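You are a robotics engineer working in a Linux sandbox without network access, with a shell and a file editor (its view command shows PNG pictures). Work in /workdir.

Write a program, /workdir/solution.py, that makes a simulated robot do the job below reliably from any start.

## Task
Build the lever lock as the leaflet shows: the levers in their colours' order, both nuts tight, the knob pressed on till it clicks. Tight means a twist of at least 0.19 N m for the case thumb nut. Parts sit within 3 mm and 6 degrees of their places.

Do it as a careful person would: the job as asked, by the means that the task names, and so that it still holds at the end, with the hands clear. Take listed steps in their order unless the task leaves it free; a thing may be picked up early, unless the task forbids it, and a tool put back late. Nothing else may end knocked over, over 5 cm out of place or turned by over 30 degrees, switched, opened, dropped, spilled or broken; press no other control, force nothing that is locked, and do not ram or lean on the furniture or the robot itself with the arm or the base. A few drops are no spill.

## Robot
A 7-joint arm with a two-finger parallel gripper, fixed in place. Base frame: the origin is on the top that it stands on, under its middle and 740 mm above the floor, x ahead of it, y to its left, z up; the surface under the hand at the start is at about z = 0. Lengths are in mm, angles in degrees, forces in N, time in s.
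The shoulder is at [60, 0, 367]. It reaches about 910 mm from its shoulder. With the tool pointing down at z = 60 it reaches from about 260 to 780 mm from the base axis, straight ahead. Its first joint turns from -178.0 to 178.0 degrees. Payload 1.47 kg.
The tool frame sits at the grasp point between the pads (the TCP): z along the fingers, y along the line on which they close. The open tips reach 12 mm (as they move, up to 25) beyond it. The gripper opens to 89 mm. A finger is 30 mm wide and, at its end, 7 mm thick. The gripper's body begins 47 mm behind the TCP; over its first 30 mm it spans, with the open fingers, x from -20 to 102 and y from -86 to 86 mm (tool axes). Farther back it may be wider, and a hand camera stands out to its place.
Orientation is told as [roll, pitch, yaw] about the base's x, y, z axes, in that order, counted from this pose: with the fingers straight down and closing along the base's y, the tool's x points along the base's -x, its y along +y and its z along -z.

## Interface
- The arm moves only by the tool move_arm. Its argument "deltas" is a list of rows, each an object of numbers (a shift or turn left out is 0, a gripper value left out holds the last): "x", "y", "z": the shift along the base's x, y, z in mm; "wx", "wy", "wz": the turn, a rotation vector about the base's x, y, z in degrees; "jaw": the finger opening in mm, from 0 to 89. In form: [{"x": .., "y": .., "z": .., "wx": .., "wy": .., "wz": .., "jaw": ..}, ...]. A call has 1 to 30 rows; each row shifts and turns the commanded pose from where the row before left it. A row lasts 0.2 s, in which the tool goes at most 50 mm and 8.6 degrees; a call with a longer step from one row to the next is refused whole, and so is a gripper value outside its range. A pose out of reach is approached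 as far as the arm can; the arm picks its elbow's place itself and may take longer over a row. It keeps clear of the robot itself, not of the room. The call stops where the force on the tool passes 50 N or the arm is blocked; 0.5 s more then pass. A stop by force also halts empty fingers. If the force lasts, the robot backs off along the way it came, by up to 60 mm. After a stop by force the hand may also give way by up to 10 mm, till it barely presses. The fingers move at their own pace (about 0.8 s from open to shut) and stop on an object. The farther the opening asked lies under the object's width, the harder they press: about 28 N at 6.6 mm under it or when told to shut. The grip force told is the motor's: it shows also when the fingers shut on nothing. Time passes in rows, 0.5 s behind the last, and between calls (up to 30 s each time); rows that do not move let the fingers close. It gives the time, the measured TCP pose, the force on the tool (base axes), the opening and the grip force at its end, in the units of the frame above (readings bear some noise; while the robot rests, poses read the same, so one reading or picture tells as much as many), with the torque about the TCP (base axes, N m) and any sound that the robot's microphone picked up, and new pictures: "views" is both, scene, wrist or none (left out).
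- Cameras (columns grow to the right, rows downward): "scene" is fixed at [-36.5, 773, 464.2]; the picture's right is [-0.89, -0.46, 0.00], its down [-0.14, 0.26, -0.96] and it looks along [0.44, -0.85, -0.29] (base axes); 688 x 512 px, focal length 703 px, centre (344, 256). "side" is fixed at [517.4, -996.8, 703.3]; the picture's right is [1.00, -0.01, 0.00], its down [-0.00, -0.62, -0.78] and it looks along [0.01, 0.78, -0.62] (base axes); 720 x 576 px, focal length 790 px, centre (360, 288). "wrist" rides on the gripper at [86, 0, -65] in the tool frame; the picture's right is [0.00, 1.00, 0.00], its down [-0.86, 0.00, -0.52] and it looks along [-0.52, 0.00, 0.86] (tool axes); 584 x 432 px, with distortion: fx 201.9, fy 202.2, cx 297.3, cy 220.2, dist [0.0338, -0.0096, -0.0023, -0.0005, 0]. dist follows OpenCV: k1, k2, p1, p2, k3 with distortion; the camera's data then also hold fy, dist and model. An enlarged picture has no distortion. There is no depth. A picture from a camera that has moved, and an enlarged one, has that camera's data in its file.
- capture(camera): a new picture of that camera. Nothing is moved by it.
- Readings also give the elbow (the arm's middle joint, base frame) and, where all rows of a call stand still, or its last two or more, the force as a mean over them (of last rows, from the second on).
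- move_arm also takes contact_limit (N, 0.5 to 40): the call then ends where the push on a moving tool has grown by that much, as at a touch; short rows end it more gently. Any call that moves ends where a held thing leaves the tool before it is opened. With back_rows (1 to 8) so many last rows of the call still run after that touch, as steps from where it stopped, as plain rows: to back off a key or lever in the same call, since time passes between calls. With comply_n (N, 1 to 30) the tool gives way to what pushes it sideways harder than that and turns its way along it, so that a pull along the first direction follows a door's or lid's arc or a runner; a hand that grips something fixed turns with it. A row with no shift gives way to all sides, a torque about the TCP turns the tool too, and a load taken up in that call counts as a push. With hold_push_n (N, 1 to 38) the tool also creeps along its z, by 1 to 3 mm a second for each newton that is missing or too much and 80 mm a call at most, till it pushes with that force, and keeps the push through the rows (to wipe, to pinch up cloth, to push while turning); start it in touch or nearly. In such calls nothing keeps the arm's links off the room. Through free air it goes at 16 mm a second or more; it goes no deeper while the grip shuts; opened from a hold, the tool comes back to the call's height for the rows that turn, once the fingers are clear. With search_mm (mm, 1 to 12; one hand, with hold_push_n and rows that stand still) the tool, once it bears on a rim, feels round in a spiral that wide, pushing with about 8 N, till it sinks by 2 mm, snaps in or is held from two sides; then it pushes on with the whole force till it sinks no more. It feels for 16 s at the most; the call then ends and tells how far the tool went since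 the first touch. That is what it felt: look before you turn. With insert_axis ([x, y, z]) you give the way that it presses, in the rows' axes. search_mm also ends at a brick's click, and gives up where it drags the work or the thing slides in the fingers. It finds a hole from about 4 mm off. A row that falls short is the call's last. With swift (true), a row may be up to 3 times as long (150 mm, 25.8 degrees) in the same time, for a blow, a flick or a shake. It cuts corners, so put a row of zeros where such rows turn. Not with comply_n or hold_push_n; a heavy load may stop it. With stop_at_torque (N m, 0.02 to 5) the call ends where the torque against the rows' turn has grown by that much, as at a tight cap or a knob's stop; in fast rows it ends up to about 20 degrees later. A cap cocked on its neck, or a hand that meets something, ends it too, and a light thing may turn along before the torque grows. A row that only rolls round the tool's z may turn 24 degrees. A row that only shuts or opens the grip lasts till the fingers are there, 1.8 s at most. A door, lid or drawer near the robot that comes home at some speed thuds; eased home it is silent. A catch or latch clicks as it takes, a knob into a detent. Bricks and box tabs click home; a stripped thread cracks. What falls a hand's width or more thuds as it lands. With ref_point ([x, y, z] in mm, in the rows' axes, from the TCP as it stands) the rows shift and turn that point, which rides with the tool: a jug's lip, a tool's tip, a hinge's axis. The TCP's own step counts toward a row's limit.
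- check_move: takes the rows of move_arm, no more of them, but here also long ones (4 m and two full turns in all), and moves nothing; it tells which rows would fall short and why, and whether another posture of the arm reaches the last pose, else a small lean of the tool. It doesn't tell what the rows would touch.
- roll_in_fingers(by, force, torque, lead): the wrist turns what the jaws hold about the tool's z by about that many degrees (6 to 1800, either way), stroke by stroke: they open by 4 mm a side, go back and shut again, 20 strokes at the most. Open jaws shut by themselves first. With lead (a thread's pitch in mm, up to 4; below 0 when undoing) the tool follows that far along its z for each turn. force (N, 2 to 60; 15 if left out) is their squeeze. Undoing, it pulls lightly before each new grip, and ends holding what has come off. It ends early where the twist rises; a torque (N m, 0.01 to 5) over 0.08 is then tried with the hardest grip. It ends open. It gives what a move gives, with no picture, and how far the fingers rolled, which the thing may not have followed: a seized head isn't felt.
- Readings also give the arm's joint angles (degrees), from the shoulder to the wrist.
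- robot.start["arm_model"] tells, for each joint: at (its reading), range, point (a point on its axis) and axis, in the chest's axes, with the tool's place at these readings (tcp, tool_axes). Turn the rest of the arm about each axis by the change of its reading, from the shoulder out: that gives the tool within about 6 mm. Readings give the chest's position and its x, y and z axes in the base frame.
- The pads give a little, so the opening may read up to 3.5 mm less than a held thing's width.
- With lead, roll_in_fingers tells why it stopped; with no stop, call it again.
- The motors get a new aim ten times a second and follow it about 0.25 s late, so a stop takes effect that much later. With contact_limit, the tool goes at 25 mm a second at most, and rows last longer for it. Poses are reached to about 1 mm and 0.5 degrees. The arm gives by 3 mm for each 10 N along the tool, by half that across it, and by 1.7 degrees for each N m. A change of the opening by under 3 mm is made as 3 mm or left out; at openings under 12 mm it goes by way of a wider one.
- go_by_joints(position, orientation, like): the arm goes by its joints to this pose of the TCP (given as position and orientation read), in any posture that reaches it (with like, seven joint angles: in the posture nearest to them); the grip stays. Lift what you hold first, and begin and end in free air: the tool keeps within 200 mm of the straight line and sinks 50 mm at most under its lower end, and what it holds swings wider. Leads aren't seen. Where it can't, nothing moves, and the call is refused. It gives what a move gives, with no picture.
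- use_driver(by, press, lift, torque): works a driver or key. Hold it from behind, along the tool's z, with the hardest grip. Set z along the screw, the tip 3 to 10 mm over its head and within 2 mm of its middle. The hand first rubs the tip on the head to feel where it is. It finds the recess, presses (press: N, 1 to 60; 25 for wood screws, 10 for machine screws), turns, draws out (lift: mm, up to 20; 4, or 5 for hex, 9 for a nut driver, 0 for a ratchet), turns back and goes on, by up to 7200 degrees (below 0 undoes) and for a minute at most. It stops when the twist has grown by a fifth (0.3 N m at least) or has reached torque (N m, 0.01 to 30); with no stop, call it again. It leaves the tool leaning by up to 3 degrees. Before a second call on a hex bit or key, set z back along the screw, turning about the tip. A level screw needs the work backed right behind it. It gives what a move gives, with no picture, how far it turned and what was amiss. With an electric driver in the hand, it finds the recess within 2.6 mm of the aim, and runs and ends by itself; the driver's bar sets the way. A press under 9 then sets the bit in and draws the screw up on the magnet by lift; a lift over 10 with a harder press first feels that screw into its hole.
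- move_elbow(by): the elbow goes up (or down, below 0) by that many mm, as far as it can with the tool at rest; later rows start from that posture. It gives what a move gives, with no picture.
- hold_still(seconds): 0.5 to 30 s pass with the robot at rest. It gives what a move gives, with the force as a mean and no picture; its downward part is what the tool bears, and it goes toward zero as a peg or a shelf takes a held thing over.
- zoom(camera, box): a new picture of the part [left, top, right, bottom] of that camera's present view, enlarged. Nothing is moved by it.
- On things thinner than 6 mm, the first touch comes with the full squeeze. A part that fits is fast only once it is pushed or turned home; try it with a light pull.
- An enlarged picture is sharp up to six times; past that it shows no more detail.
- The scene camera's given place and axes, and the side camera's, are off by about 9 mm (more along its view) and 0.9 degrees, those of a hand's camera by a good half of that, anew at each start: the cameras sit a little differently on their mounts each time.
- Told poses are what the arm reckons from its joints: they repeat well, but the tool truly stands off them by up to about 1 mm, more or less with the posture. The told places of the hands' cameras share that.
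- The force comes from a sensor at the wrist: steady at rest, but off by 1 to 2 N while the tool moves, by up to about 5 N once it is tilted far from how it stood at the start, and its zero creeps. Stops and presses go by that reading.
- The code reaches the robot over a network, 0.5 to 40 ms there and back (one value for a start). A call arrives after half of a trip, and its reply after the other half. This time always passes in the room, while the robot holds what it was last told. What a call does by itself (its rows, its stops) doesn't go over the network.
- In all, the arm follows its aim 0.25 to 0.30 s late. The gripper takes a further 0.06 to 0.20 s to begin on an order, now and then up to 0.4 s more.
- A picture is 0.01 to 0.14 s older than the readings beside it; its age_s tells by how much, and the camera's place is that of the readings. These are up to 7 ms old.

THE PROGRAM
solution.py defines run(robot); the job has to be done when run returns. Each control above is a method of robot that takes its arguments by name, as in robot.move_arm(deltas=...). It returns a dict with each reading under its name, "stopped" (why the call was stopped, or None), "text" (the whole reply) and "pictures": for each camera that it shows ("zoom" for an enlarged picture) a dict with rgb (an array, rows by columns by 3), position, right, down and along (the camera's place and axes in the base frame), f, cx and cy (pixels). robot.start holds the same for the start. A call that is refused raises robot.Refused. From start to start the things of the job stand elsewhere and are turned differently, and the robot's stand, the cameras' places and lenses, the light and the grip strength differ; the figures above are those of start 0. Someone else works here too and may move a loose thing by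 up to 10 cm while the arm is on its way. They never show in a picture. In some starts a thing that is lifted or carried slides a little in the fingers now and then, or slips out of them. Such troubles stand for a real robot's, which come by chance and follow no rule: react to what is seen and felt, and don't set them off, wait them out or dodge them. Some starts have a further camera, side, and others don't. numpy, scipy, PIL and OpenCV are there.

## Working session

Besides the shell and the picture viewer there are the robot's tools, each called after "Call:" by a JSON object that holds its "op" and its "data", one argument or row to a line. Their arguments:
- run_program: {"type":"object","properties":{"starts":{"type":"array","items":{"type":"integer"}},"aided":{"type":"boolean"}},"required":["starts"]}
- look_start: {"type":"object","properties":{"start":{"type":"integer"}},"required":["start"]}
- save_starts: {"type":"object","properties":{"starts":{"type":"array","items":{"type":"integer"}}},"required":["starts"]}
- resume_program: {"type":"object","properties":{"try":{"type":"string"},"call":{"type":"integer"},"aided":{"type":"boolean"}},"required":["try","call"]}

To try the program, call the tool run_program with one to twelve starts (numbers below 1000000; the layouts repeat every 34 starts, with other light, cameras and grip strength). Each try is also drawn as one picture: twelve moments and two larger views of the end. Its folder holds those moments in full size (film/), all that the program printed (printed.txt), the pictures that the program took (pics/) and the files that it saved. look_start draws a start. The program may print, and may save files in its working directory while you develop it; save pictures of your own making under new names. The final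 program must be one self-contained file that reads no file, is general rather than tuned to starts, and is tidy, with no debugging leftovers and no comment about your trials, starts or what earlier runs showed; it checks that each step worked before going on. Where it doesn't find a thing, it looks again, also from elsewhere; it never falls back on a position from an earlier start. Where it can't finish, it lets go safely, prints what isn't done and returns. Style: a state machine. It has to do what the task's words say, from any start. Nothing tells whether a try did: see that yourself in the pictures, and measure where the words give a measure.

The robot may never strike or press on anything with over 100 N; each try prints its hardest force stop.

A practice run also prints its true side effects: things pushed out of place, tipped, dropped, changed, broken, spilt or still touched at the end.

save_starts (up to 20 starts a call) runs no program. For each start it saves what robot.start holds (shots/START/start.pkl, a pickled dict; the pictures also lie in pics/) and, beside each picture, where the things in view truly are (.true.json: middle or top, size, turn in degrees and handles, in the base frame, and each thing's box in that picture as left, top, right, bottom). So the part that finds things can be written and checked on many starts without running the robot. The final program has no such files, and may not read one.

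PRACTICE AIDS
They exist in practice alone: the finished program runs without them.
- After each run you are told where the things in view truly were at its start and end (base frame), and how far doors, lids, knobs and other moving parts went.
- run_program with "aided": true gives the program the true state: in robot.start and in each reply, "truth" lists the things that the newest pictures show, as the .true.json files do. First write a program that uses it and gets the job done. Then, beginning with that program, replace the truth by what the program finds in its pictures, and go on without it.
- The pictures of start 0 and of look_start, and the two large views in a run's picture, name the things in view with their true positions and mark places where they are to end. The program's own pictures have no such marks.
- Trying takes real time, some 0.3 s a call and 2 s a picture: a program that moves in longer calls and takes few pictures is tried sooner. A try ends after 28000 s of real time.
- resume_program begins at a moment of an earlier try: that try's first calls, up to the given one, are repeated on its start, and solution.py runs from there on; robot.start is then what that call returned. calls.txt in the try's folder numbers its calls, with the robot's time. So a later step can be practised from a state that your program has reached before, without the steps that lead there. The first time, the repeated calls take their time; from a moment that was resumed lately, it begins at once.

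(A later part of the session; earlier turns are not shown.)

```bash
cd /workdir && cat src/j_job.py
```

```text
# ------------------------------------------------------------------------------------------------ the job

TRIES = 12                  # how often one part may be begun
SURVEY = ((-180, 10), (-160, -200), (0, -210), (0, 10), (160, 20), (160, -200), (320, -190), (380, -80), (300, 20))
WORK_PLACE = (((-320, -340), (450, 165)), ((-420, -420), (520, 175)))     # searched at first, and later on
NUT_WIDTH = NUT.handles[0].width
SNUG, TIGHT = 0.09, 0.19    # twists in N m: of a nut that has come down on the cover, and of a tight one
PUSHES = (8, 14, 20, 26, 32, 38, 38)    # in N, on the knob
STROKES = 26                # the half turns that a nut may take
SEARCH = [radius * np.array([np.cos(2.4 * n), np.sin(2.4 * n)]) for n, radius in enumerate(0.32 * np.arange(22) ** 0.5)]
FAILURES = 20               # how many steps may fail in all


class Job(Worker):
    """The state machine: each state does one step, checks it and returns the next state."""

    def __init__(self, robot):
        super().__init__(robot)
        self.plan = self.planner = None
        self.surveys = self.tries = self.failures = self.strokes = 0
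        self.snug = False       # whether the nut in work has come down on the cover
        self.idle_twist = 0.0   # what the wrist reads with the fingers free
        self.refused = []       # tool poses that did not serve to pick the part in work

    def start(self):
        """Draws the hand in, away from whatever may stand around, and turns it to the middle of its range."""
        arm = self.arm
        at = polar(arm.aim)
        at[3] += 360 * round((arm.reading["joint angles"][6] - at[3]) / 360)
        inside = np.r_[np.clip(at[0], -70, 10), 370, 300, at[3], 0, 0]
        way = np.vstack([np.linspace(at, inside, 4), np.linspace(inside, inside * (1, 1, 1, 0, 0, 0), 5)])
        arm.move(*(from_polar(*at) for at in way))
        arm.raise_elbow()
        return self.find_case

    def find_case(self):
        arm = self.arm
        for azimuth in (-10, -40, 20):
            way = np.linspace(polar(arm.aim), (azimuth, 360, 300, 0, 0, -25), 4)
            arm.move(*(from_polar(*at) for at in way), jaw=WIDE_OPEN, rest=2)
            spots = [apply(shift(SHOULDER[0]) @ turn(z=azimuth), spot) for spot in lattice((350, 560), (-280, 0, 280), (0,))]
            views = [arm.zoom(spot, 130) for spot in spots]
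            relief = Relief([views], (250, -450), (750, 450), np.eye(4))
            for pose in relief.search(CASE, UP, (MAT_TOP,), 3):
                fit = refine(Body(CASE, pose), views, spread=(5, 5, 10, 1, 1, 4), reach=5, slack=0.4)
                if fit.score > 0.3 and fit.seen > 300:
                    self.kit = arm.chain.kit = fit.pose
                    return self.calibrate
        raise Failure("the lock case was not found")

    def calibrate(self):
        """Looks at the case from many sides to learn where it stands and how the camera sits on the hand."""
        eyes, cases, miss = [], [], np.inf
        for roll, lean in ((0, 0), (45, 18), (135, 0), (90, -16), (-45, 18), (-135, 0), (-90, 18), (0, -16)):
            point = apply(self.kit, (10, 0, 45))
            if self.face(point, (210,), lambda at, sight: abs(at[3] - roll) + 2 * abs(at[5] + lean)) is None:
                continue
            view = self.arm.zoom(apply(self.kit, lattice((-70, 100), (-55, 55), (50,))), 2)
            fit = max((refine(Body(CASE, self.kit), [view], spread=(6, 6, 6, 1, 1, 1), reach=reach, most=2000)
                       for reach in (2, 5, 12)), key=lambda fit: fit.score)
            if fit.score > 0.3:
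                eyes.append(view.pose @ inverse(self.arm.mount))
                cases.append(eyes[-1] @ inverse(view.pose) @ fit.pose)
                self.arm.mount, self.kit, miss = calibrated(eyes, cases)
        if len(eyes) < 4 or miss > 0.5:
            self.kit, self.arm.mount = None, np.eye(4)
            raise Failure("the views of the case do not agree")
        return self.survey

    def survey(self):
        """Looks over the whole work place, each time from other spots, and finds all the loose parts."""
        again = min(self.surveys, 1)
        aside = apply(turn(z=140 * self.surveys), (45 * again, 0, 0))
        stations = [self.overview(apply(self.kit, aside + (x, y, 0)), 100) for x, y in SURVEY]
        loose = [part for part in self.parts if not part.done and (part is not self.part or part.pose is None)]
        self.surveys += 1
        self.identify(loose, stations, WORK_PLACE[again], again)
        return self.next_part

    def seek(self):
        """Looks for the part around the place where it was lost; it may lie there in any way."""
        point = np.r_[self.part.lost_at[:2], 20]
        stations = [self.overview(point, 55, apply(turn(z=angle + 50 * self.tries), (70, 0, 0)))
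                    for angle in (0, 120, 240)]
        place = undo(self.kit, point)[:2]
        self.identify([self.part], stations, (place - 110, place + 110), 2)
        return self.survey if self.part.pose is None else self.next_part

    def identify(self, parts, stations, area, rigour):
        """Takes the best sightings that do not get in each other's way; looks closer at the doubtful ones."""
        stations, doubts = [views for views in stations if views], Counter()
        fixed = self.bodies()[:2] + [part.body for part in self.parts if part not in parts and part.pose is not None]
        sightings = sight_parts(parts, stations, fixed, self.kit, area, rigour) if stations else []
        for part in parts:
            part.lose()
        for kind, fit in sightings:
            part = next((part for part in parts if part.kind is kind and part.pose is None), None)
            if part is None or any(Body(kind.shape, fit.pose).overlap(other) > 0.06 for other in self.bodies()):
                continue
            if fit.score < SURE and doubts[kind] < 4:
                doubts[kind] += 1
                fit, _ = self.examine(kind, fit.pose, self.bodies())
                part.pose = fit.pose if fit.score > self.credible else None
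            elif fit.score >= SURE:
                part.pose = fit.pose
        sort_levers([part for part in parts if part.kind is LEVER], stations)

    @property
    def credible(self):
        """The score from which a close look is believed; it sinks as the search goes on."""
        return LIKELY - 0.015 * max(self.tries - 2, 0)

    def next_part(self):
        part = next((part for part in self.parts if not part.done), None)
        if part is None:
            return self.finish
        if part is not self.part:
            self.part, self.tries, self.refused = part, 0, []
        self.tries += 1
        if self.tries > TRIES or self.failures >= FAILURES:
            return self.finish
        return self.inspect if part.pose is not None else self.survey if part.lost_at is None else self.seek

    def inspect(self):
        """Looks closely at the part in work."""
        part, near_seat = self.part, self.part.near_seat(self.kit)
        fit, views = self.examine(part.kind, part.pose, self.bodies(part), near_seat)
        mistaken = part.kind is LEVER and colour_of(fit.pose, views) not in part.name
        if mistaken or fit.score < (LIKELY if near_seat else self.credible):
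            part.lose()
            return self.seek
        part.pose = fit.pose
        if norm(part.body.middle - self.kit[:3, 3]) < 130:
            self.check_kit(part.body.middle)
        if part.sits(self.kit):
            return self.seated
        if part.fast:
            raise Failure(f"the {part.name} is fast but does not sit as it should")
        self.planner = Planner(self.arm.chain, self.kit, self.bodies(part), part, self.refused)
        return self.choose_grip

    def choose_grip(self):
        self.plan = self.planner.plan()
        if self.plan is None or len(self.refused) > 15:
            self.refused = []
            raise Failure(f"no grip was found for the {self.part.name}")
        if self.plan.seating and self.part.kind is NUT:
            spin = polar(self.plan.target @ self.plan.grip)[3] - polar(self.on_nut())[3]
            self.plan = self.plan._replace(target=self.plan.target @ turn(z=spin))
        return self.approach

    def approach(self):
        """Goes over the part and looks whether it still lies as it did."""
        arm, part, plan = self.arm, self.part, self.plan
        grip, end = part.pose @ plan.grip, plan.target @ plan.grip
        terrain, laden = self.overall(part), self.outline(plan.width, inverse(plan.grip))
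        hover = over(withdrawn(grip, 25), terrain, self.outline(plan.opening))
        onward = [withdrawn(grip, 25), grip, *route(grip, over(end, terrain, laden), terrain, laden), end]
        if not self.travel(hover, onward, plan.opening):
            self.refused.append(grip)
            return self.choose_grip
        view = arm.zoom(part.body.hull, 6)
        fit = refine(part.body, [view], self.bodies(part), (0.7, 0.7, 0.3, 0.3, 0.3, 1.5), reach=2)
        if fit.score < 0.7 * LIKELY:
            return self.next_part
        part.pose = fit.pose
        return self.pick

    def pick(self):
        arm, part, plan = self.arm, self.part, self.plan
        grip = part.pose @ plan.grip
        if self.grope(withdrawn(grip, 25), 4, 5) and not self.grope(grip, 3, 2.5):
            arm.move(withdrawn(arm.aim, 0.7))
        if norm(grip[:3, 3] - arm.tool[:3, 3]) > 2.5:
            self.refused.append(grip)
            raise Failure(f"the fingers met something on their way to the {part.name}")
        arm.grip(0)
        if not -plan.give < arm.opening - plan.width < 2:
            raise Failure(f"the fingers did not close on the {part.name}")
        self.held, self.held_width = inverse(arm.tool) @ part.pose, arm.opening
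        return self.lift

    def lift(self):
        rise = self.planner.around.lifts([self.arm.aim], self.outline())[0, -3]
        if not self.grope(raised(self.arm.aim, np.clip(rise, 0, 60) + 12), 25, 5):
            self.held = None
            raise Failure(f"the {self.part.name} is stuck")
        self.check_hold()
        return self.carry

    def carry(self):
        """Brings the part over the place where it is to go."""
        target = self.plan.target @ inverse(self.held)
        if not self.travel(over(target, self.overall(), self.outline()), [target]):
            raise Failure(f"the {self.part.name} cannot be brought to its place")
        return self.insert if self.plan.seating else self.set_down

    def set_down(self):
        self.check_hold()
        target = self.plan.target @ inverse(self.held)
        if self.grope(raised(target, 8), 4, 5):
            self.grope(raised(target, -2))
        return self.release

    def insert(self):
        """Lowers the part into its seat; where it is held up, tries again a little aside."""
        arm, part, target = self.arm, self.part, self.plan.target
        seat, terrain = inverse(self.kit) @ target, Terrain(self.kit, self.bodies(part), target[:3, 3])
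        hand, offsets = hand_points(round(self.plan.width + RELEASE_SPARE)), list(SEARCH)
        self.check_hold()
        arm.clicked = False
        for _ in SEARCH:
            goal, aside = target @ inverse(self.held), offsets.pop(0)
            entry = max(terrain.lifts([goal], self.outline())[0, -4], 0) + 2.5
            if arm.aim[2, 3] < goal[2, 3] + entry:
                self.grope(raised(arm.aim, goal[2, 3] + entry - arm.aim[2, 3]), 15, 4)
            self.grope(raised(goal, entry), 4, 5)
            if not self.check_hold():
                raise Failure(f"the {part.name} cannot be made out in the fingers")
            fall = terrain.lifts([target @ inverse(self.held)], hand)[0, 2] + 0.8
            if fall > part.kind.drop + 2:
                raise Failure(f"the {part.name} has slid too far in the fingers")
            fall = np.clip(fall, -1, part.kind.drop)
            goal = self.check_kit(target[:3, 3]) @ shift(*aside) @ seat @ inverse(self.held)
            arm.settle(raised(goal, entry))
            free = arm.force
            self.grope(raised(goal, fall), 2.5)
            if arm.tool[2, 3] - goal[2, 3] < max(fall, 0) + 1.8 + part.kind.proud:
                return self.start_thread if part.kind is NUT else self.release
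            nudge = ((arm.force - free) @ self.kit[:3, :3])[:2]
            if norm(nudge) > 0.5 and norm(aside) < 1.6:
                offsets.insert(0, aside + 0.55 * unit(nudge))
        raise Failure(f"the {part.name} does not go into its seat")

    def release(self):
        arm, part = self.arm, self.part
        part.pose, self.held = arm.tool @ self.held, None
        self.let_go(self.plan.width)
        if self.plan.seating:
            return self.verify
        part.pose = at_rest(part.body)
        return self.next_part

    def open_fingers(self, width, spare):
        """Opens the fingers beyond a part's width, as far as there is room."""
        arm = self.arm
        terrain = Terrain(self.kit, self.bodies(self.part), arm.tool[:3, 3], 150)
        openings = [min(round(width + more), WIDE_OPEN) for more in np.linspace(spare, RELEASE_SPARE, 6)]
        roomy = [opening for opening in openings if terrain.room([arm.tool], hand_points(opening), -1.5)[0] >= 1]
        arm.grip(max((roomy + openings[-1:])[0], 12))

    def let_go(self, width):
        self.open_fingers(width, 12)
        self.grope(withdrawn(self.arm.aim, 25), 8, 5)
        self.arm.move(raised(self.arm.aim, 25), rest=2)

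    def verify(self):
        """Looks whether the part sits in its seat."""
        part = self.part
        seated = Body(part.kind.shape, part.kind.nearest(self.kit @ part.seat, part.pose))
        fit = fit_in_seat(seated, [self.arm.zoom(seated.hull, 10)], self.bodies(part))
        part.pose = fit.pose
        return self.seated if fit.score > LIKELY and part.sits(self.kit) else self.next_part

    def seated(self):
        part = self.part
        if part.kind.proud and not part.fast:
            return self.reach_nut if part.kind is NUT else self.press
        part.done = True
        return self.next_part

    def on_nut(self, turned=0.0, height=0.0):
        """The tool's pose at a nut's stud, so far into a half turn whose ends are clear of the cover's boss."""
        azimuth, radius, seat = polar(self.kit @ self.part.seat @ DOWN)[:3]
        roll = np.clip((azimuth - heading(self.kit[:3, 0])) % 180 - 180, -150, -30)
        return from_polar(azimuth, radius, seat + 4.5 + tip_reach(NUT_WIDTH) + height, roll + turned)

    def start_thread(self):
        """Gives the nut half a turn about its own axis under a light push, so that the thread takes."""
        arm, axis = self.arm, (self.arm.tool @ self.held)[:3, 3]
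        arm.move(*(nudged(arm.aim, np.r_[np.zeros(5), -angle], axis) for angle in span(30, 180, 30)), hold_push_n=3)
        arm.aim = arm.tool
        self.part.pose, self.held, self.strokes, self.snug = arm.tool @ self.held, None, 0, False
        return self.regrip

    def reach_nut(self):
        if not self.travel(self.on_nut(0, 30), [self.on_nut(), self.on_nut(90), self.on_nut(180)], NUT_WIDTH + 7):
            raise Failure(f"the {self.part.name} is out of reach")
        self.strokes, self.snug = 0, False
        return self.regrip

    def regrip(self):
        """Opens the fingers, turns them back above the cover's boss and takes the nut anew."""
        arm = self.arm
        self.strokes += 1
        if self.strokes > STROKES:
            raise Failure(f"the {self.part.name} does not get tight")
        self.open_fingers(NUT_WIDTH, 7)
        turned = wrapped(polar(arm.aim)[3] - polar(self.on_nut(90))[3]) + 90
        arm.move(self.on_nut(turned, 10), rest=0)
        arm.roll(-turned, jaw=NUT_WIDTH + 7)
        if not self.grope(self.on_nut(), 4, 5):
            raise Failure(f"the fingers met something on their way to the {self.part.name}")
        self.idle_twist = arm.twist
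        arm.grip(0)
        if not -4 < arm.opening - NUT_WIDTH < 1.5:
            raise Failure(f"the fingers did not close on the {self.part.name}")
        return self.tighten if self.snug else self.screw

    def screw(self):
        """Runs the nut down by half a turn, or till it is snug."""
        self.snug = not self.arm.roll(180, stop_at_torque=SNUG)
        return self.regrip

    def tighten(self):
        """Turns the nut as hard as the grip allows, then feels in small steps whether that is tight."""
        arm, twists = self.arm, []
        arm.roll(35, swing=4, rest=0)
        for _ in range(25):
            arm.roll(2, rest=0)
            twists.append(arm.twist - self.idle_twist)
            if twists[-1] > TIGHT + max(0.08 - 0.004 * len(twists), 0.02):
                self.part.fast = True
                self.let_go(NUT_WIDTH)
                return self.verify
        self.snug = max(twists) > SNUG
        return self.regrip

    def press(self):
        """Presses on the knob with the shut fingers, harder and harder, till it clicks."""
        arm, knob = self.arm, self.part
        top = rigid(place=apply(knob.pose, 2 * knob.kind.shape.middle)) @ DOWN
        azimuth, radius, height = polar(top)[:3]
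        touch = from_polar(azimuth, radius, height + tip_reach(0), np.clip(polar(arm.aim)[3], -90, 90))
        if not self.travel(raised(touch, 20), [touch], 0):
            raise Failure("the knob is out of reach")
        if self.grope(raised(touch, -4)):
            raise Failure("the fingers did not meet the knob")
        for push in PUSHES:
            drift = (touch - arm.tool)[:2, 3]
            arm.move(shift(*drift) @ arm.aim, stride=1, rest=8, hold_push_n=push)
            if arm.clicked:
                break
        arm.move(raised(arm.aim, 50), stride=8, rest=2)
        arm.aim = arm.tool
        knob.fast = arm.clicked
        return self.verify if knob.fast else self.next_part

    def recover(self):
        """Frees the hand after a step that failed, and has a new look around."""
        arm, part = self.arm, self.part
        if self.kit is None:
            return self.start
        if self.holding():
            return self.park
        if self.held is not None:
            part.pose, self.held = arm.tool @ self.held, None
            return self.trace_fall
        if arm.reading["gripper_force"] > 5:
            self.open_fingers(arm.opening, 8)
        self.rise()
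        return self.survey

    def trace_fall(self):
        """A part that has been dropped may have fallen into its seat; else it is sought."""
        part = self.part
        self.rise()
        if not part.near_seat(self.kit):
            part.lose()
            return self.seek
        part.pose = part.kind.nearest(self.kit @ part.seat, part.pose)
        return self.next_part

    def park(self):
        """Takes a part that will not go where it should to a free spot, to grip it anew."""
        self.rise()
        body, spot = Body(self.part.kind.shape, self.arm.tool @ self.held), self.planner.free_spot()
        swing = turn(z=heading(spot - SHOULDER) - heading(body.middle - SHOULDER))
        foot = np.r_[body.middle[:2], body.hull[:, 2].min()]
        self.plan = self.plan._replace(target=shift(*spot) @ swing @ shift(*-foot) @ body.pose, seating=False)
        return self.carry

    def finish(self):
        """Puts down what the fingers still hold, right where they are, and takes the hand clear."""
        arm = self.arm
        if self.holding():
            arm.move(raised(arm.aim, -150), stride=4, contact_limit=3)
            self.let_go(self.held_width)
        arm.move(raised(arm.aim, np.clip(260 - arm.aim[2, 3], 0, 100)))
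        return self.report

    def report(self):
        missing = [part.name for part in self.parts if not part.done]
        print("Not done: " + ", ".join(missing) if missing else "The lock is built.")

    def after(self, failure):
        """The state that follows on a failure."""
        print(f"Trouble: {failure}")
        self.failures += 1
        beyond = self.failures - FAILURES
        return self.recover if beyond <= 0 else self.finish if beyond == 1 else self.report


def run(robot):
    job = Job(robot)
    state = job.start
    while state:
        try:
            state = state()
        except (Failure, robot.Refused) as failure:
            state = job.after(failure)
```

```bash
cd /workdir && cat src/a_head.py src/e_arm.py src/f_world.py
```

```text
"""Builds the lever lock.

The cameras are calibrated on the lock case, the parts are found by fitting solid models to the edges in
the pictures, and a state machine carries each part to its seat: look, plan, pick, check the hold, insert,
check the seat. Lengths are in mm, angles in degrees, poses are 4 x 4 matrices in the base frame.
"""
from collections import Counter, namedtuple
from dataclasses import dataclass
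from functools import cached_property, lru_cache
from itertools import islice

import cv2
import numpy as np
from scipy.ndimage import maximum_filter1d
from scipy.optimize import least_squares, linear_sum_assignment
from scipy.spatial import ConvexHull, KDTree
from scipy.spatial.transform import Rotation

# ---------------------------------------------------------------------------------------------- geometry

EX, EY, EZ = np.eye(3)


def norm(v):
    return np.linalg.norm(v, axis=-1)


def unit(v):
    v = np.asarray(v, float)
    return v / np.maximum(norm(v), 1e-9)[..., None]


def rigid(rotation=np.eye(3), place=(0, 0, 0)):
    pose = np.eye(4)
    pose[:3, :3], pose[:3, 3] = rotation, place
    return pose


def shift(x=0.0, y=0.0, z=0.0):
    return rigid(place=(x, y, z))


def turn(x=0.0, y=0.0, z=0.0):
    """The turn by a rotation vector."""
    return rigid(cv2.Rodrigues(np.radians([x, y, z]))[0])


def rotation_vector(pose):
    return np.degrees(Rotation.from_matrix(pose[:3, :3]).as_rotvec())


def inverse(pose):
    return rigid(pose[:3, :3].T, -pose[:3, :3].T @ pose[:3, 3])


def apply(pose, points):
    return np.asarray(points, float) @ pose[:3, :3].T + pose[:3, 3]


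def undo(pose, points):
    return (np.asarray(points, float) - pose[:3, 3]) @ pose[:3, :3]


def nudged(pose, step, pivot=None):
    """The pose after a step (shift, rotation vector) about a pivot, by default its own origin."""
    pivot = pose[:3, 3] if pivot is None else pivot
    return shift(*(pivot + step[:3])) @ turn(*step[3:]) @ shift(*-pivot) @ pose


def step_between(a, b, point=(0, 0, 0)):
    """The shift of a body's point and the rotation vector that lead from pose a to pose b."""
    return np.r_[apply(b, point) - apply(a, point), rotation_vector(b @ inverse(a))]


def angle_between(a, b):
    return np.degrees(np.arccos(np.clip(np.sum(unit(a) * unit(b), axis=-1), -1, 1)))


def aligning(a, b):
    """The least turn that takes direction a to direction b."""
    return turn(*unit(np.cross(a, b)) * angle_between(a, b))


def heading(v):
    return np.degrees(np.arctan2(v[1], v[0]))


def wrapped(angle):
    return (angle + 180) % 360 - 180


def lattice(*axes):
    return np.stack(np.meshgrid(*axes, indexing="ij"), -1).reshape(-1, len(axes))


def span(low, high, step):
    return np.linspace(low, high, int(np.ceil((high - low) / step - 1e-6)) + 1)


def arc(x, y, radius, start=0, end=360):
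    angles = np.radians(span(start, end, 10 if end > start else -10))[:36]
    return list(zip(x + radius * np.cos(angles), y + radius * np.sin(angles)))


def rectangle(x0, x1, y0, y1, radius=0):
    if not radius:
        return [(x0, y0), (x1, y0), (x1, y1), (x0, y1)]
    corners = rectangle(x0 + radius, x1 - radius, y0 + radius, y1 - radius)
    return [p for (x, y), a in zip(corners, (180, 270, 0, 90)) for p in arc(x, y, radius, a, a + 90)]


class Boxes:
    """A set of oriented boxes, each given by a pose and its limits (x0, x1, y0, y1, z0, z1)."""

    def __init__(self, items):
        self.items = list(items)
        limits = np.array([lim for _, lim in self.items], float).reshape(-1, 3, 2)
        self.half = np.abs(limits[..., 1] - limits[..., 0]) / 2
        self.poses = np.array([pose @ shift(*mid) for (pose, _), mid in zip(self.items, limits.mean(2))])

    def __add__(self, other):
        return Boxes(self.items + other.items)

    def moved(self, by):
        return Boxes((by @ pose, limits) for pose, limits in self.items)

    def local(self, points):
        return (points[None] - self.poses[:, None, :3, 3]) @ self.poses[:, :3, :3]

    def gaps(self, points):
        """Each box's distance from the nearest of the points; below zero where one lies inside."""
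        if not len(points):
            return np.full(len(self.half), 99.0)
        out = np.abs(self.local(points)) - self.half[:, None]
        return (norm(np.maximum(out, 0)) + np.minimum(out.max(2), 0)).min(1)

    def hide(self, points, eye):
        near, far = slab(self.local(points), self.local(eye[None]), self.half[:, None])
        return (far > near).any(0)

    def corners(self):
        return [apply(pose, lattice(*((-h, h) for h in half))) for pose, half in zip(self.poses, self.half)]


def slab(start, end, half):
    """The share of the way from start to end at which it enters and leaves a box around the origin."""
    way = end - start
    way = np.where(np.abs(way) < 1e-9, 1e-9, way)
    a, b = (-half - start) / way, (half - start) / way
    return np.maximum(np.minimum(a, b).max(-1), 0), np.minimum(np.maximum(a, b).min(-1), 1)


# ----------------------------------------------------------------------------------------------- the arm

SHOULDER = np.array([60.0, 0.0, 367.0])
DOWN = turn(y=180)
CAMERA = rigid(np.array([[0, 1, 0], [-0.8562, 0, -0.5167], [-0.5167, 0, 0.8562]]).T, (86, 0, -65))
WIDE_OPEN = 89
PAD = 15.5          # half the width of a finger's pad
ROW_KEYS = ("x", "y", "z", "wx", "wy", "wz")


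def tip_reach(opening):
    """How far the finger tips stand beyond the TCP."""
    return np.sqrt(55 ** 2 - (opening / 2 - 9) ** 2) - 29.7


def finger_boxes(opening):
    tip, gap = tip_reach(opening), opening / 2
    links = ((PAD, 7, 0, 41), (8, 13.5, 8, 41), (14, 16, 38, 55), (6, min(45, 86 - gap), 55, 100))
    return [(-x, x, side * gap, side * (gap + y), tip - low, tip - high)
            for x, y, low, high in links for side in (1, -1)]


def hand_boxes(opening):
    body = [(-37, 37, -52, 52, -150, -45), (72, 106, -13, 13, -92, -55), (35, 90, -10, 10, -130, -80),
            (-55, -33, -25, 25, -118, -82), (-45, 45, -45, 45, -330, -150)]
    return Boxes((np.eye(4), limits) for limits in finger_boxes(opening) + body)


@lru_cache(None)
def hand_points(opening):
    """Points on the hand, dense at the finger ends; the rest is taken a little larger than it is."""
    boxes = hand_boxes(opening)
    points = []
    for number, (pose, half) in enumerate(zip(boxes.poses, boxes.half)):
        step, spare = (2.0, 0) if number < 4 else (7, 1) if number < 8 else (16, 5)
        grid = lattice(*(span(-h, h, step) for h in half + spare))
        points.append(apply(pose, grid[(np.abs(grid) > half + spare - 1e-6).any(1)]))
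    points = np.vstack(points)
    sparse = (points[:, 2] > tip_reach(opening) - 12) | (np.arange(len(points)) % 3 == 0) | (points[:, 2] < -20)
    return np.float32(points[sparse])


def polar(pose):
    """A tool pose as the arm sees it: azimuth, radius, height, roll of the last joint, and lean."""
    azimuth = heading(pose[:3, 3] - SHOULDER)
    seen = turn(z=-azimuth) @ pose
    lean = aligning(-EZ, seen[:3, 2])
    roll = -heading((inverse(lean) @ seen)[:3, 0])
    return np.r_[azimuth, norm((pose[:3, 3] - SHOULDER)[:2]), pose[2, 3], roll, rotation_vector(lean)[:2]]


def from_polar(azimuth, radius, height, roll, lean_x=0.0, lean_y=0.0):
    return (shift(SHOULDER[0]) @ turn(z=azimuth) @ shift(radius, 0, height) @ turn(lean_x, lean_y)
            @ turn(z=180 - roll) @ DOWN)


class Chain:
    """The arm's joints, solved for many tool poses at once with the elbow up."""

    def __init__(self, start):
        model, chest = start["arm_model"], np.array(start["chest position"])
        self.at, self.points, self.axes = np.array(model["at"]), model["point"] + chest, unit(model["axis"])
        self.low, self.high = np.transpose(model["range"]) + [[4, 4, 4, 39, 65, 55, 20], [-4, -4, -4, -3, -65, -6, -20]]
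        self.tool = rigid(Rotation.from_matrix(np.transpose(model["tool_axes"])).as_matrix(), model["tcp"] + chest)
        self.kit = None

    def forward(self, joints):
        """The tool's poses, how they change with each joint, and where the joints are."""
        pose, points, axes = np.tile(np.eye(4), (len(joints), 1, 1)), [], []
        for angle, point, axis in zip(np.radians(joints - self.at).T, self.points, self.axes):
            points.append(pose[:, :3, :3] @ point + pose[:, :3, 3])
            axes.append(pose[:, :3, :3] @ axis)
            link = np.tile(np.eye(4), (len(joints), 1, 1))
            link[:, :3, :3] = Rotation.from_rotvec(angle[:, None] * axis).as_matrix()
            link[:, :3, 3] = point - link[:, :3, :3] @ point
            pose = pose @ link
        pose, points, axes = pose @ self.tool, np.stack(points, 1), np.stack(axes, 1)
        return pose, np.concatenate([np.cross(axes, pose[:, None, :3, 3] - points), 200 * axes], 2), points

    def solve(self, poses):
        """Joint angles for each pose, and whether they reach it."""
        poses = np.asarray(poses)
        azimuth = heading((poses[:, :3, 3] - SHOULDER).T)
        joints = np.tile([0.0, 15, 0, 80, 0, 65, 0], (len(poses), 1))
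        joints[:, 0], joints[:, 6] = azimuth, wrapped(azimuth - heading((poses[:, :3, 0] - poses[:, :3, 2] * (
            poses[:, 2:3, 0] / np.minimum(poses[:, 2:3, 2] - 1, -0.1))).T))
        for _ in range(24):
            now, slopes, places = self.forward(joints)
            twist = Rotation.from_matrix(poses[:, :3, :3] @ now[:, :3, :3].transpose(0, 2, 1)).as_rotvec()
            error = np.c_[poses[:, :3, 3] - now[:, :3, 3], 200 * twist]
            slopes[:, 2] = 0
            step = np.linalg.solve(slopes @ slopes.transpose(0, 2, 1) + 150 * np.eye(7), slopes @ error[..., None])
            step = np.degrees(step[..., 0])
            joints = np.clip(joints + step * 25 / np.maximum(np.abs(step).max(1, keepdims=True), 25),
                             self.low, self.high)
        return joints, (norm(error) < 1.5) & self.under_shelf(places)

    def under_shelf(self, places):
        """Whether the forearm and the wrist keep off the shelf."""
        if self.kit is None:
            return True
        limb = undo(self.kit, np.vstack([np.linspace(places[:, 3], places[:, 5], 8), places[None, :, 6]]))
        return (norm(np.maximum((SHELF_FRONT, SHELF_BOTTOM) - limb[..., 1:], 0)) > 85).all(0)


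class Arm:
    """Moves the tool, works the fingers and takes pictures with the hand's camera."""

    def __init__(self, robot):
        self.robot, self.reading, self.chain = robot, robot.start, Chain(robot.start)
        self.lens = robot.start["pictures"]["wrist"]
        self.mount = np.eye(4)      # how far the camera truly sits off its told place
        self.aim = self.tool        # the commanded pose, from which the rows count
        self.clicked = False        # whether a click has been heard

    @property
    def tool(self):
        lean = Rotation.from_euler("xyz", self.reading["orientation"], degrees=True).as_matrix()
        return rigid(lean, self.reading["position"]) @ DOWN

    @property
    def opening(self):
        return self.reading["width"]

    @property
    def force(self):
        return np.array(self.reading["ft_force"])

    @property
    def twist(self):
        """The torque against a turn to the right, as seen from above."""
        return self.reading["wrist_torque"][2]

    def order(self, rows, **options):
        self.reading = self.robot.move_arm(deltas=rows, **options)
        self.clicked |= any(sound in str(self.reading.get("heard")) for sound in ("snap", "click"))

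    def rows(self, poses, stride, swing=8.0):
        rows, last = [], self.aim
        for pose in poses:
            step = step_between(last, pose)
            count = max(1, int(np.ceil(max(norm(step[:3]) / stride, norm(step[3:]) / swing))))
            rows += [step / count] * count
            last = pose
        return rows

    def can_follow(self, poses):
        """Asks the robot whether it could lead the tool through these poses from its present posture."""
        rows = [dict(zip(ROW_KEYS, map(float, row))) for row in self.rows(poses, 999, 999)]
        return "every row is in reach" in self.robot.check_move(deltas=rows)["text"]

    def move(self, *poses, stride=48.0, swing=8.0, jaw=None, rest=1, **options):
        """Leads the tool through the poses; tells whether it got there without a stop."""
        rows = self.rows(poses, stride, swing) + [np.zeros(6)] * rest
        for first in range(0, len(rows), 30):
            deltas = [dict(zip(ROW_KEYS, map(float, row))) for row in rows[first:first + 30]]
            if jaw is not None:
                deltas[0]["jaw"] = float(np.clip(jaw, 0, WIDE_OPEN))
            self.order(deltas, **options)
            for row in rows[first:first + 30]:
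                self.aim = nudged(self.aim, row)
            if self.reading["stopped"] or norm(step_between(self.aim, self.tool)) > 5:
                self.aim = self.tool
                return False
        miss = step_between(self.aim, self.tool)
        if rest and "hold_push_n" not in options:
            self.aim = nudged(self.aim, miss * np.clip(norm(miss[:3]) - 0.3, 0.15, 0.7))
        return True

    def roll(self, angle, swing=23.0, **options):
        """Turns the tool to the right about its own axis."""
        legs = np.linspace(0, angle, 2 + int(abs(angle) / 100))[1:]
        return self.move(*(self.aim @ turn(z=leg) for leg in legs), swing=swing, **options)

    def settle(self, pose):
        """Goes to a pose nearby, as exactly as the motors' steps allow."""
        for _ in range(3):
            self.move(pose, stride=3, swing=2)
            if norm((pose - self.tool)[:2, 3]) < 0.35:
                return

    def grip(self, opening):
        self.order([{"jaw": float(np.clip(opening, 0, WIDE_OPEN))}])

    def raise_elbow(self):
        """Brings the arm into the posture that the plans assume, with the tool at rest."""
        if abs(self.reading["joint angles"][2]) > 12:
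            self.reading = self.robot.move_elbow(by=250)

    @property
    def flipped(self):
        """Whether the wrist has turned over, which costs the arm much of its reach."""
        forearm, wrist = self.reading["joint angles"][4:6]
        return abs(forearm) > 100 and wrist < 0

    def go_by_joints(self, pose):
        """Goes to a pose in the posture that the plans assume."""
        angles = Rotation.from_matrix((pose @ DOWN)[:3, :3]).as_euler("xyz", degrees=True)
        self.reading = self.robot.go_by_joints(position=pose[:3, 3].tolist(), orientation=angles.tolist(),
                                               like=self.chain.solve([pose])[0][0].tolist())
        self.aim = self.tool

    def zoom(self, points, margin=8.0):
        """An enlarged view of these points, with a margin in mm around them."""
        seen = undo(self.tool @ CAMERA @ self.mount, np.atleast_2d(points))
        depth = np.maximum(seen[:, 2:], 20)
        flat = np.vstack([(seen[:, :2] + side) / depth for side in (-margin, margin)])
        square = np.minimum(np.square(norm(flat)), 2.5)[:, None]
        bend = 1 + self.lens["dist"][0] * square + self.lens["dist"][1] * square ** 2
        size = np.array(self.lens["rgb"].shape[1::-1])
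        pixels = np.clip(flat * bend * self.lens["f"] + (self.lens["cx"], self.lens["cy"]), 0, size)
        half = size * max((np.ptp(pixels, axis=0) / size).max(), 1 / 6) / 2
        middle = np.clip((pixels.min(0) + pixels.max(0)) / 2, half, size - half)
        box = [int(round(v)) for v in np.r_[middle - half, middle + half]]
        picture = self.robot.zoom(camera="wrist", box=box)["pictures"]["zoom"]
        told = camera_pose(picture)
        told[:3, 3] = (told[:3, 3] + apply(self.tool, CAMERA[:3, 3])) / 2
        return View(picture, told @ self.mount, Boxes((self.tool, box) for box in finger_boxes(self.opening)))


# --------------------------------------------------------------------------------------------- obstacles

ROOMS = np.array([-1, 0, 0.5, 1, 2, 3.5, 6, 10])     # the steps in which room to the side is told


def ground(kit, x, y, inset=0):
    """The height of the table, the mat or the leaflet at these places."""
    u, v = (row[0] * x + row[1] * y + row[3] for row in np.float32(inverse(kit)[:2]))
    mat = (u > MAT[0] + inset) & (u < MAT[1] - inset) & (v > MAT[2] + inset) & (v < MAT[3] - inset)
    leaflet = (v - LEAFLET_FOOT - 3 * inset) / np.float32(np.tan(np.radians(LEAFLET_LEAN)))
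    return np.maximum(leaflet, np.float32(kit[2, 3]) + mat * np.float32(MAT_TOP))


class Terrain:
    """A height map of all that stands around a place."""

    def __init__(self, kit, bodies, centre, reach=250, cell=0.5):
        self.low, self.cell, self.size = np.float32(centre[:2]) - reach, cell, int(2 * reach / cell)
        x, y = np.ix_(*(low + (np.arange(self.size, dtype=np.float32) + 0.5) * cell for low in self.low))
        heights = np.zeros((self.size, self.size), np.float32)
        for body in bodies:
            if norm(body.middle[:2] - centre[:2]) < 1.5 * reach + body.shape.radius:
                points = apply(body.pose, body.shape.fine_skin if cell < 1.5 else body.shape.skin)
                np.maximum.at(heights, self.cells(points), np.float32(points[:, 2]))
        heights = cv2.morphologyEx(heights, cv2.MORPH_CLOSE, np.ones((3, 3)))
        heights[(x < 136) & (y > -132) & (y < 235)] = 103
        heights[np.hypot(x - SHOULDER[0], y) < 72] = 600
        if kit is not None:
            heights = np.maximum(heights, ground(kit, x, y))
        heights[[0, -1]] = heights[:, [0, -1]] = 0
        self.heights = heights

    @cached_property
    def widened(self):
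        heights = np.int16(np.minimum(self.heights, 3000) * 10)
        discs = (cv2.getStructuringElement(cv2.MORPH_ELLIPSE, (2 * round(room / self.cell) + 1,) * 2)
                 for room in ROOMS[1:])
        maps = np.stack([cv2.dilate(heights, disc) for disc in discs], -1)
        maps[[0, -1]] = maps[:, [0, -1]] = 0
        return maps

    def cells(self, points):
        cells = np.clip(((points[..., :2] - self.low) / self.cell).astype(np.int32), 0, self.size - 1)
        return cells[..., 0], cells[..., 1]

    def lifts(self, poses, points):
        """How far the points must rise at each pose to be clear, for each step of room to the side."""
        poses = np.float32(poses)
        placed = np.float32(points) @ poses[:, :3, :3].transpose(0, 2, 1) + poses[:, None, :3, 3]
        return (self.widened[self.cells(placed)] - np.int16(placed[..., 2:] * 10)).max(1) / 10

    def room(self, poses, points, above=0.3):
        """How much room to the side the points have at each pose; below zero where they would touch."""
        return ROOMS[(self.lifts(poses, points) <= -above).sum(1)]
```

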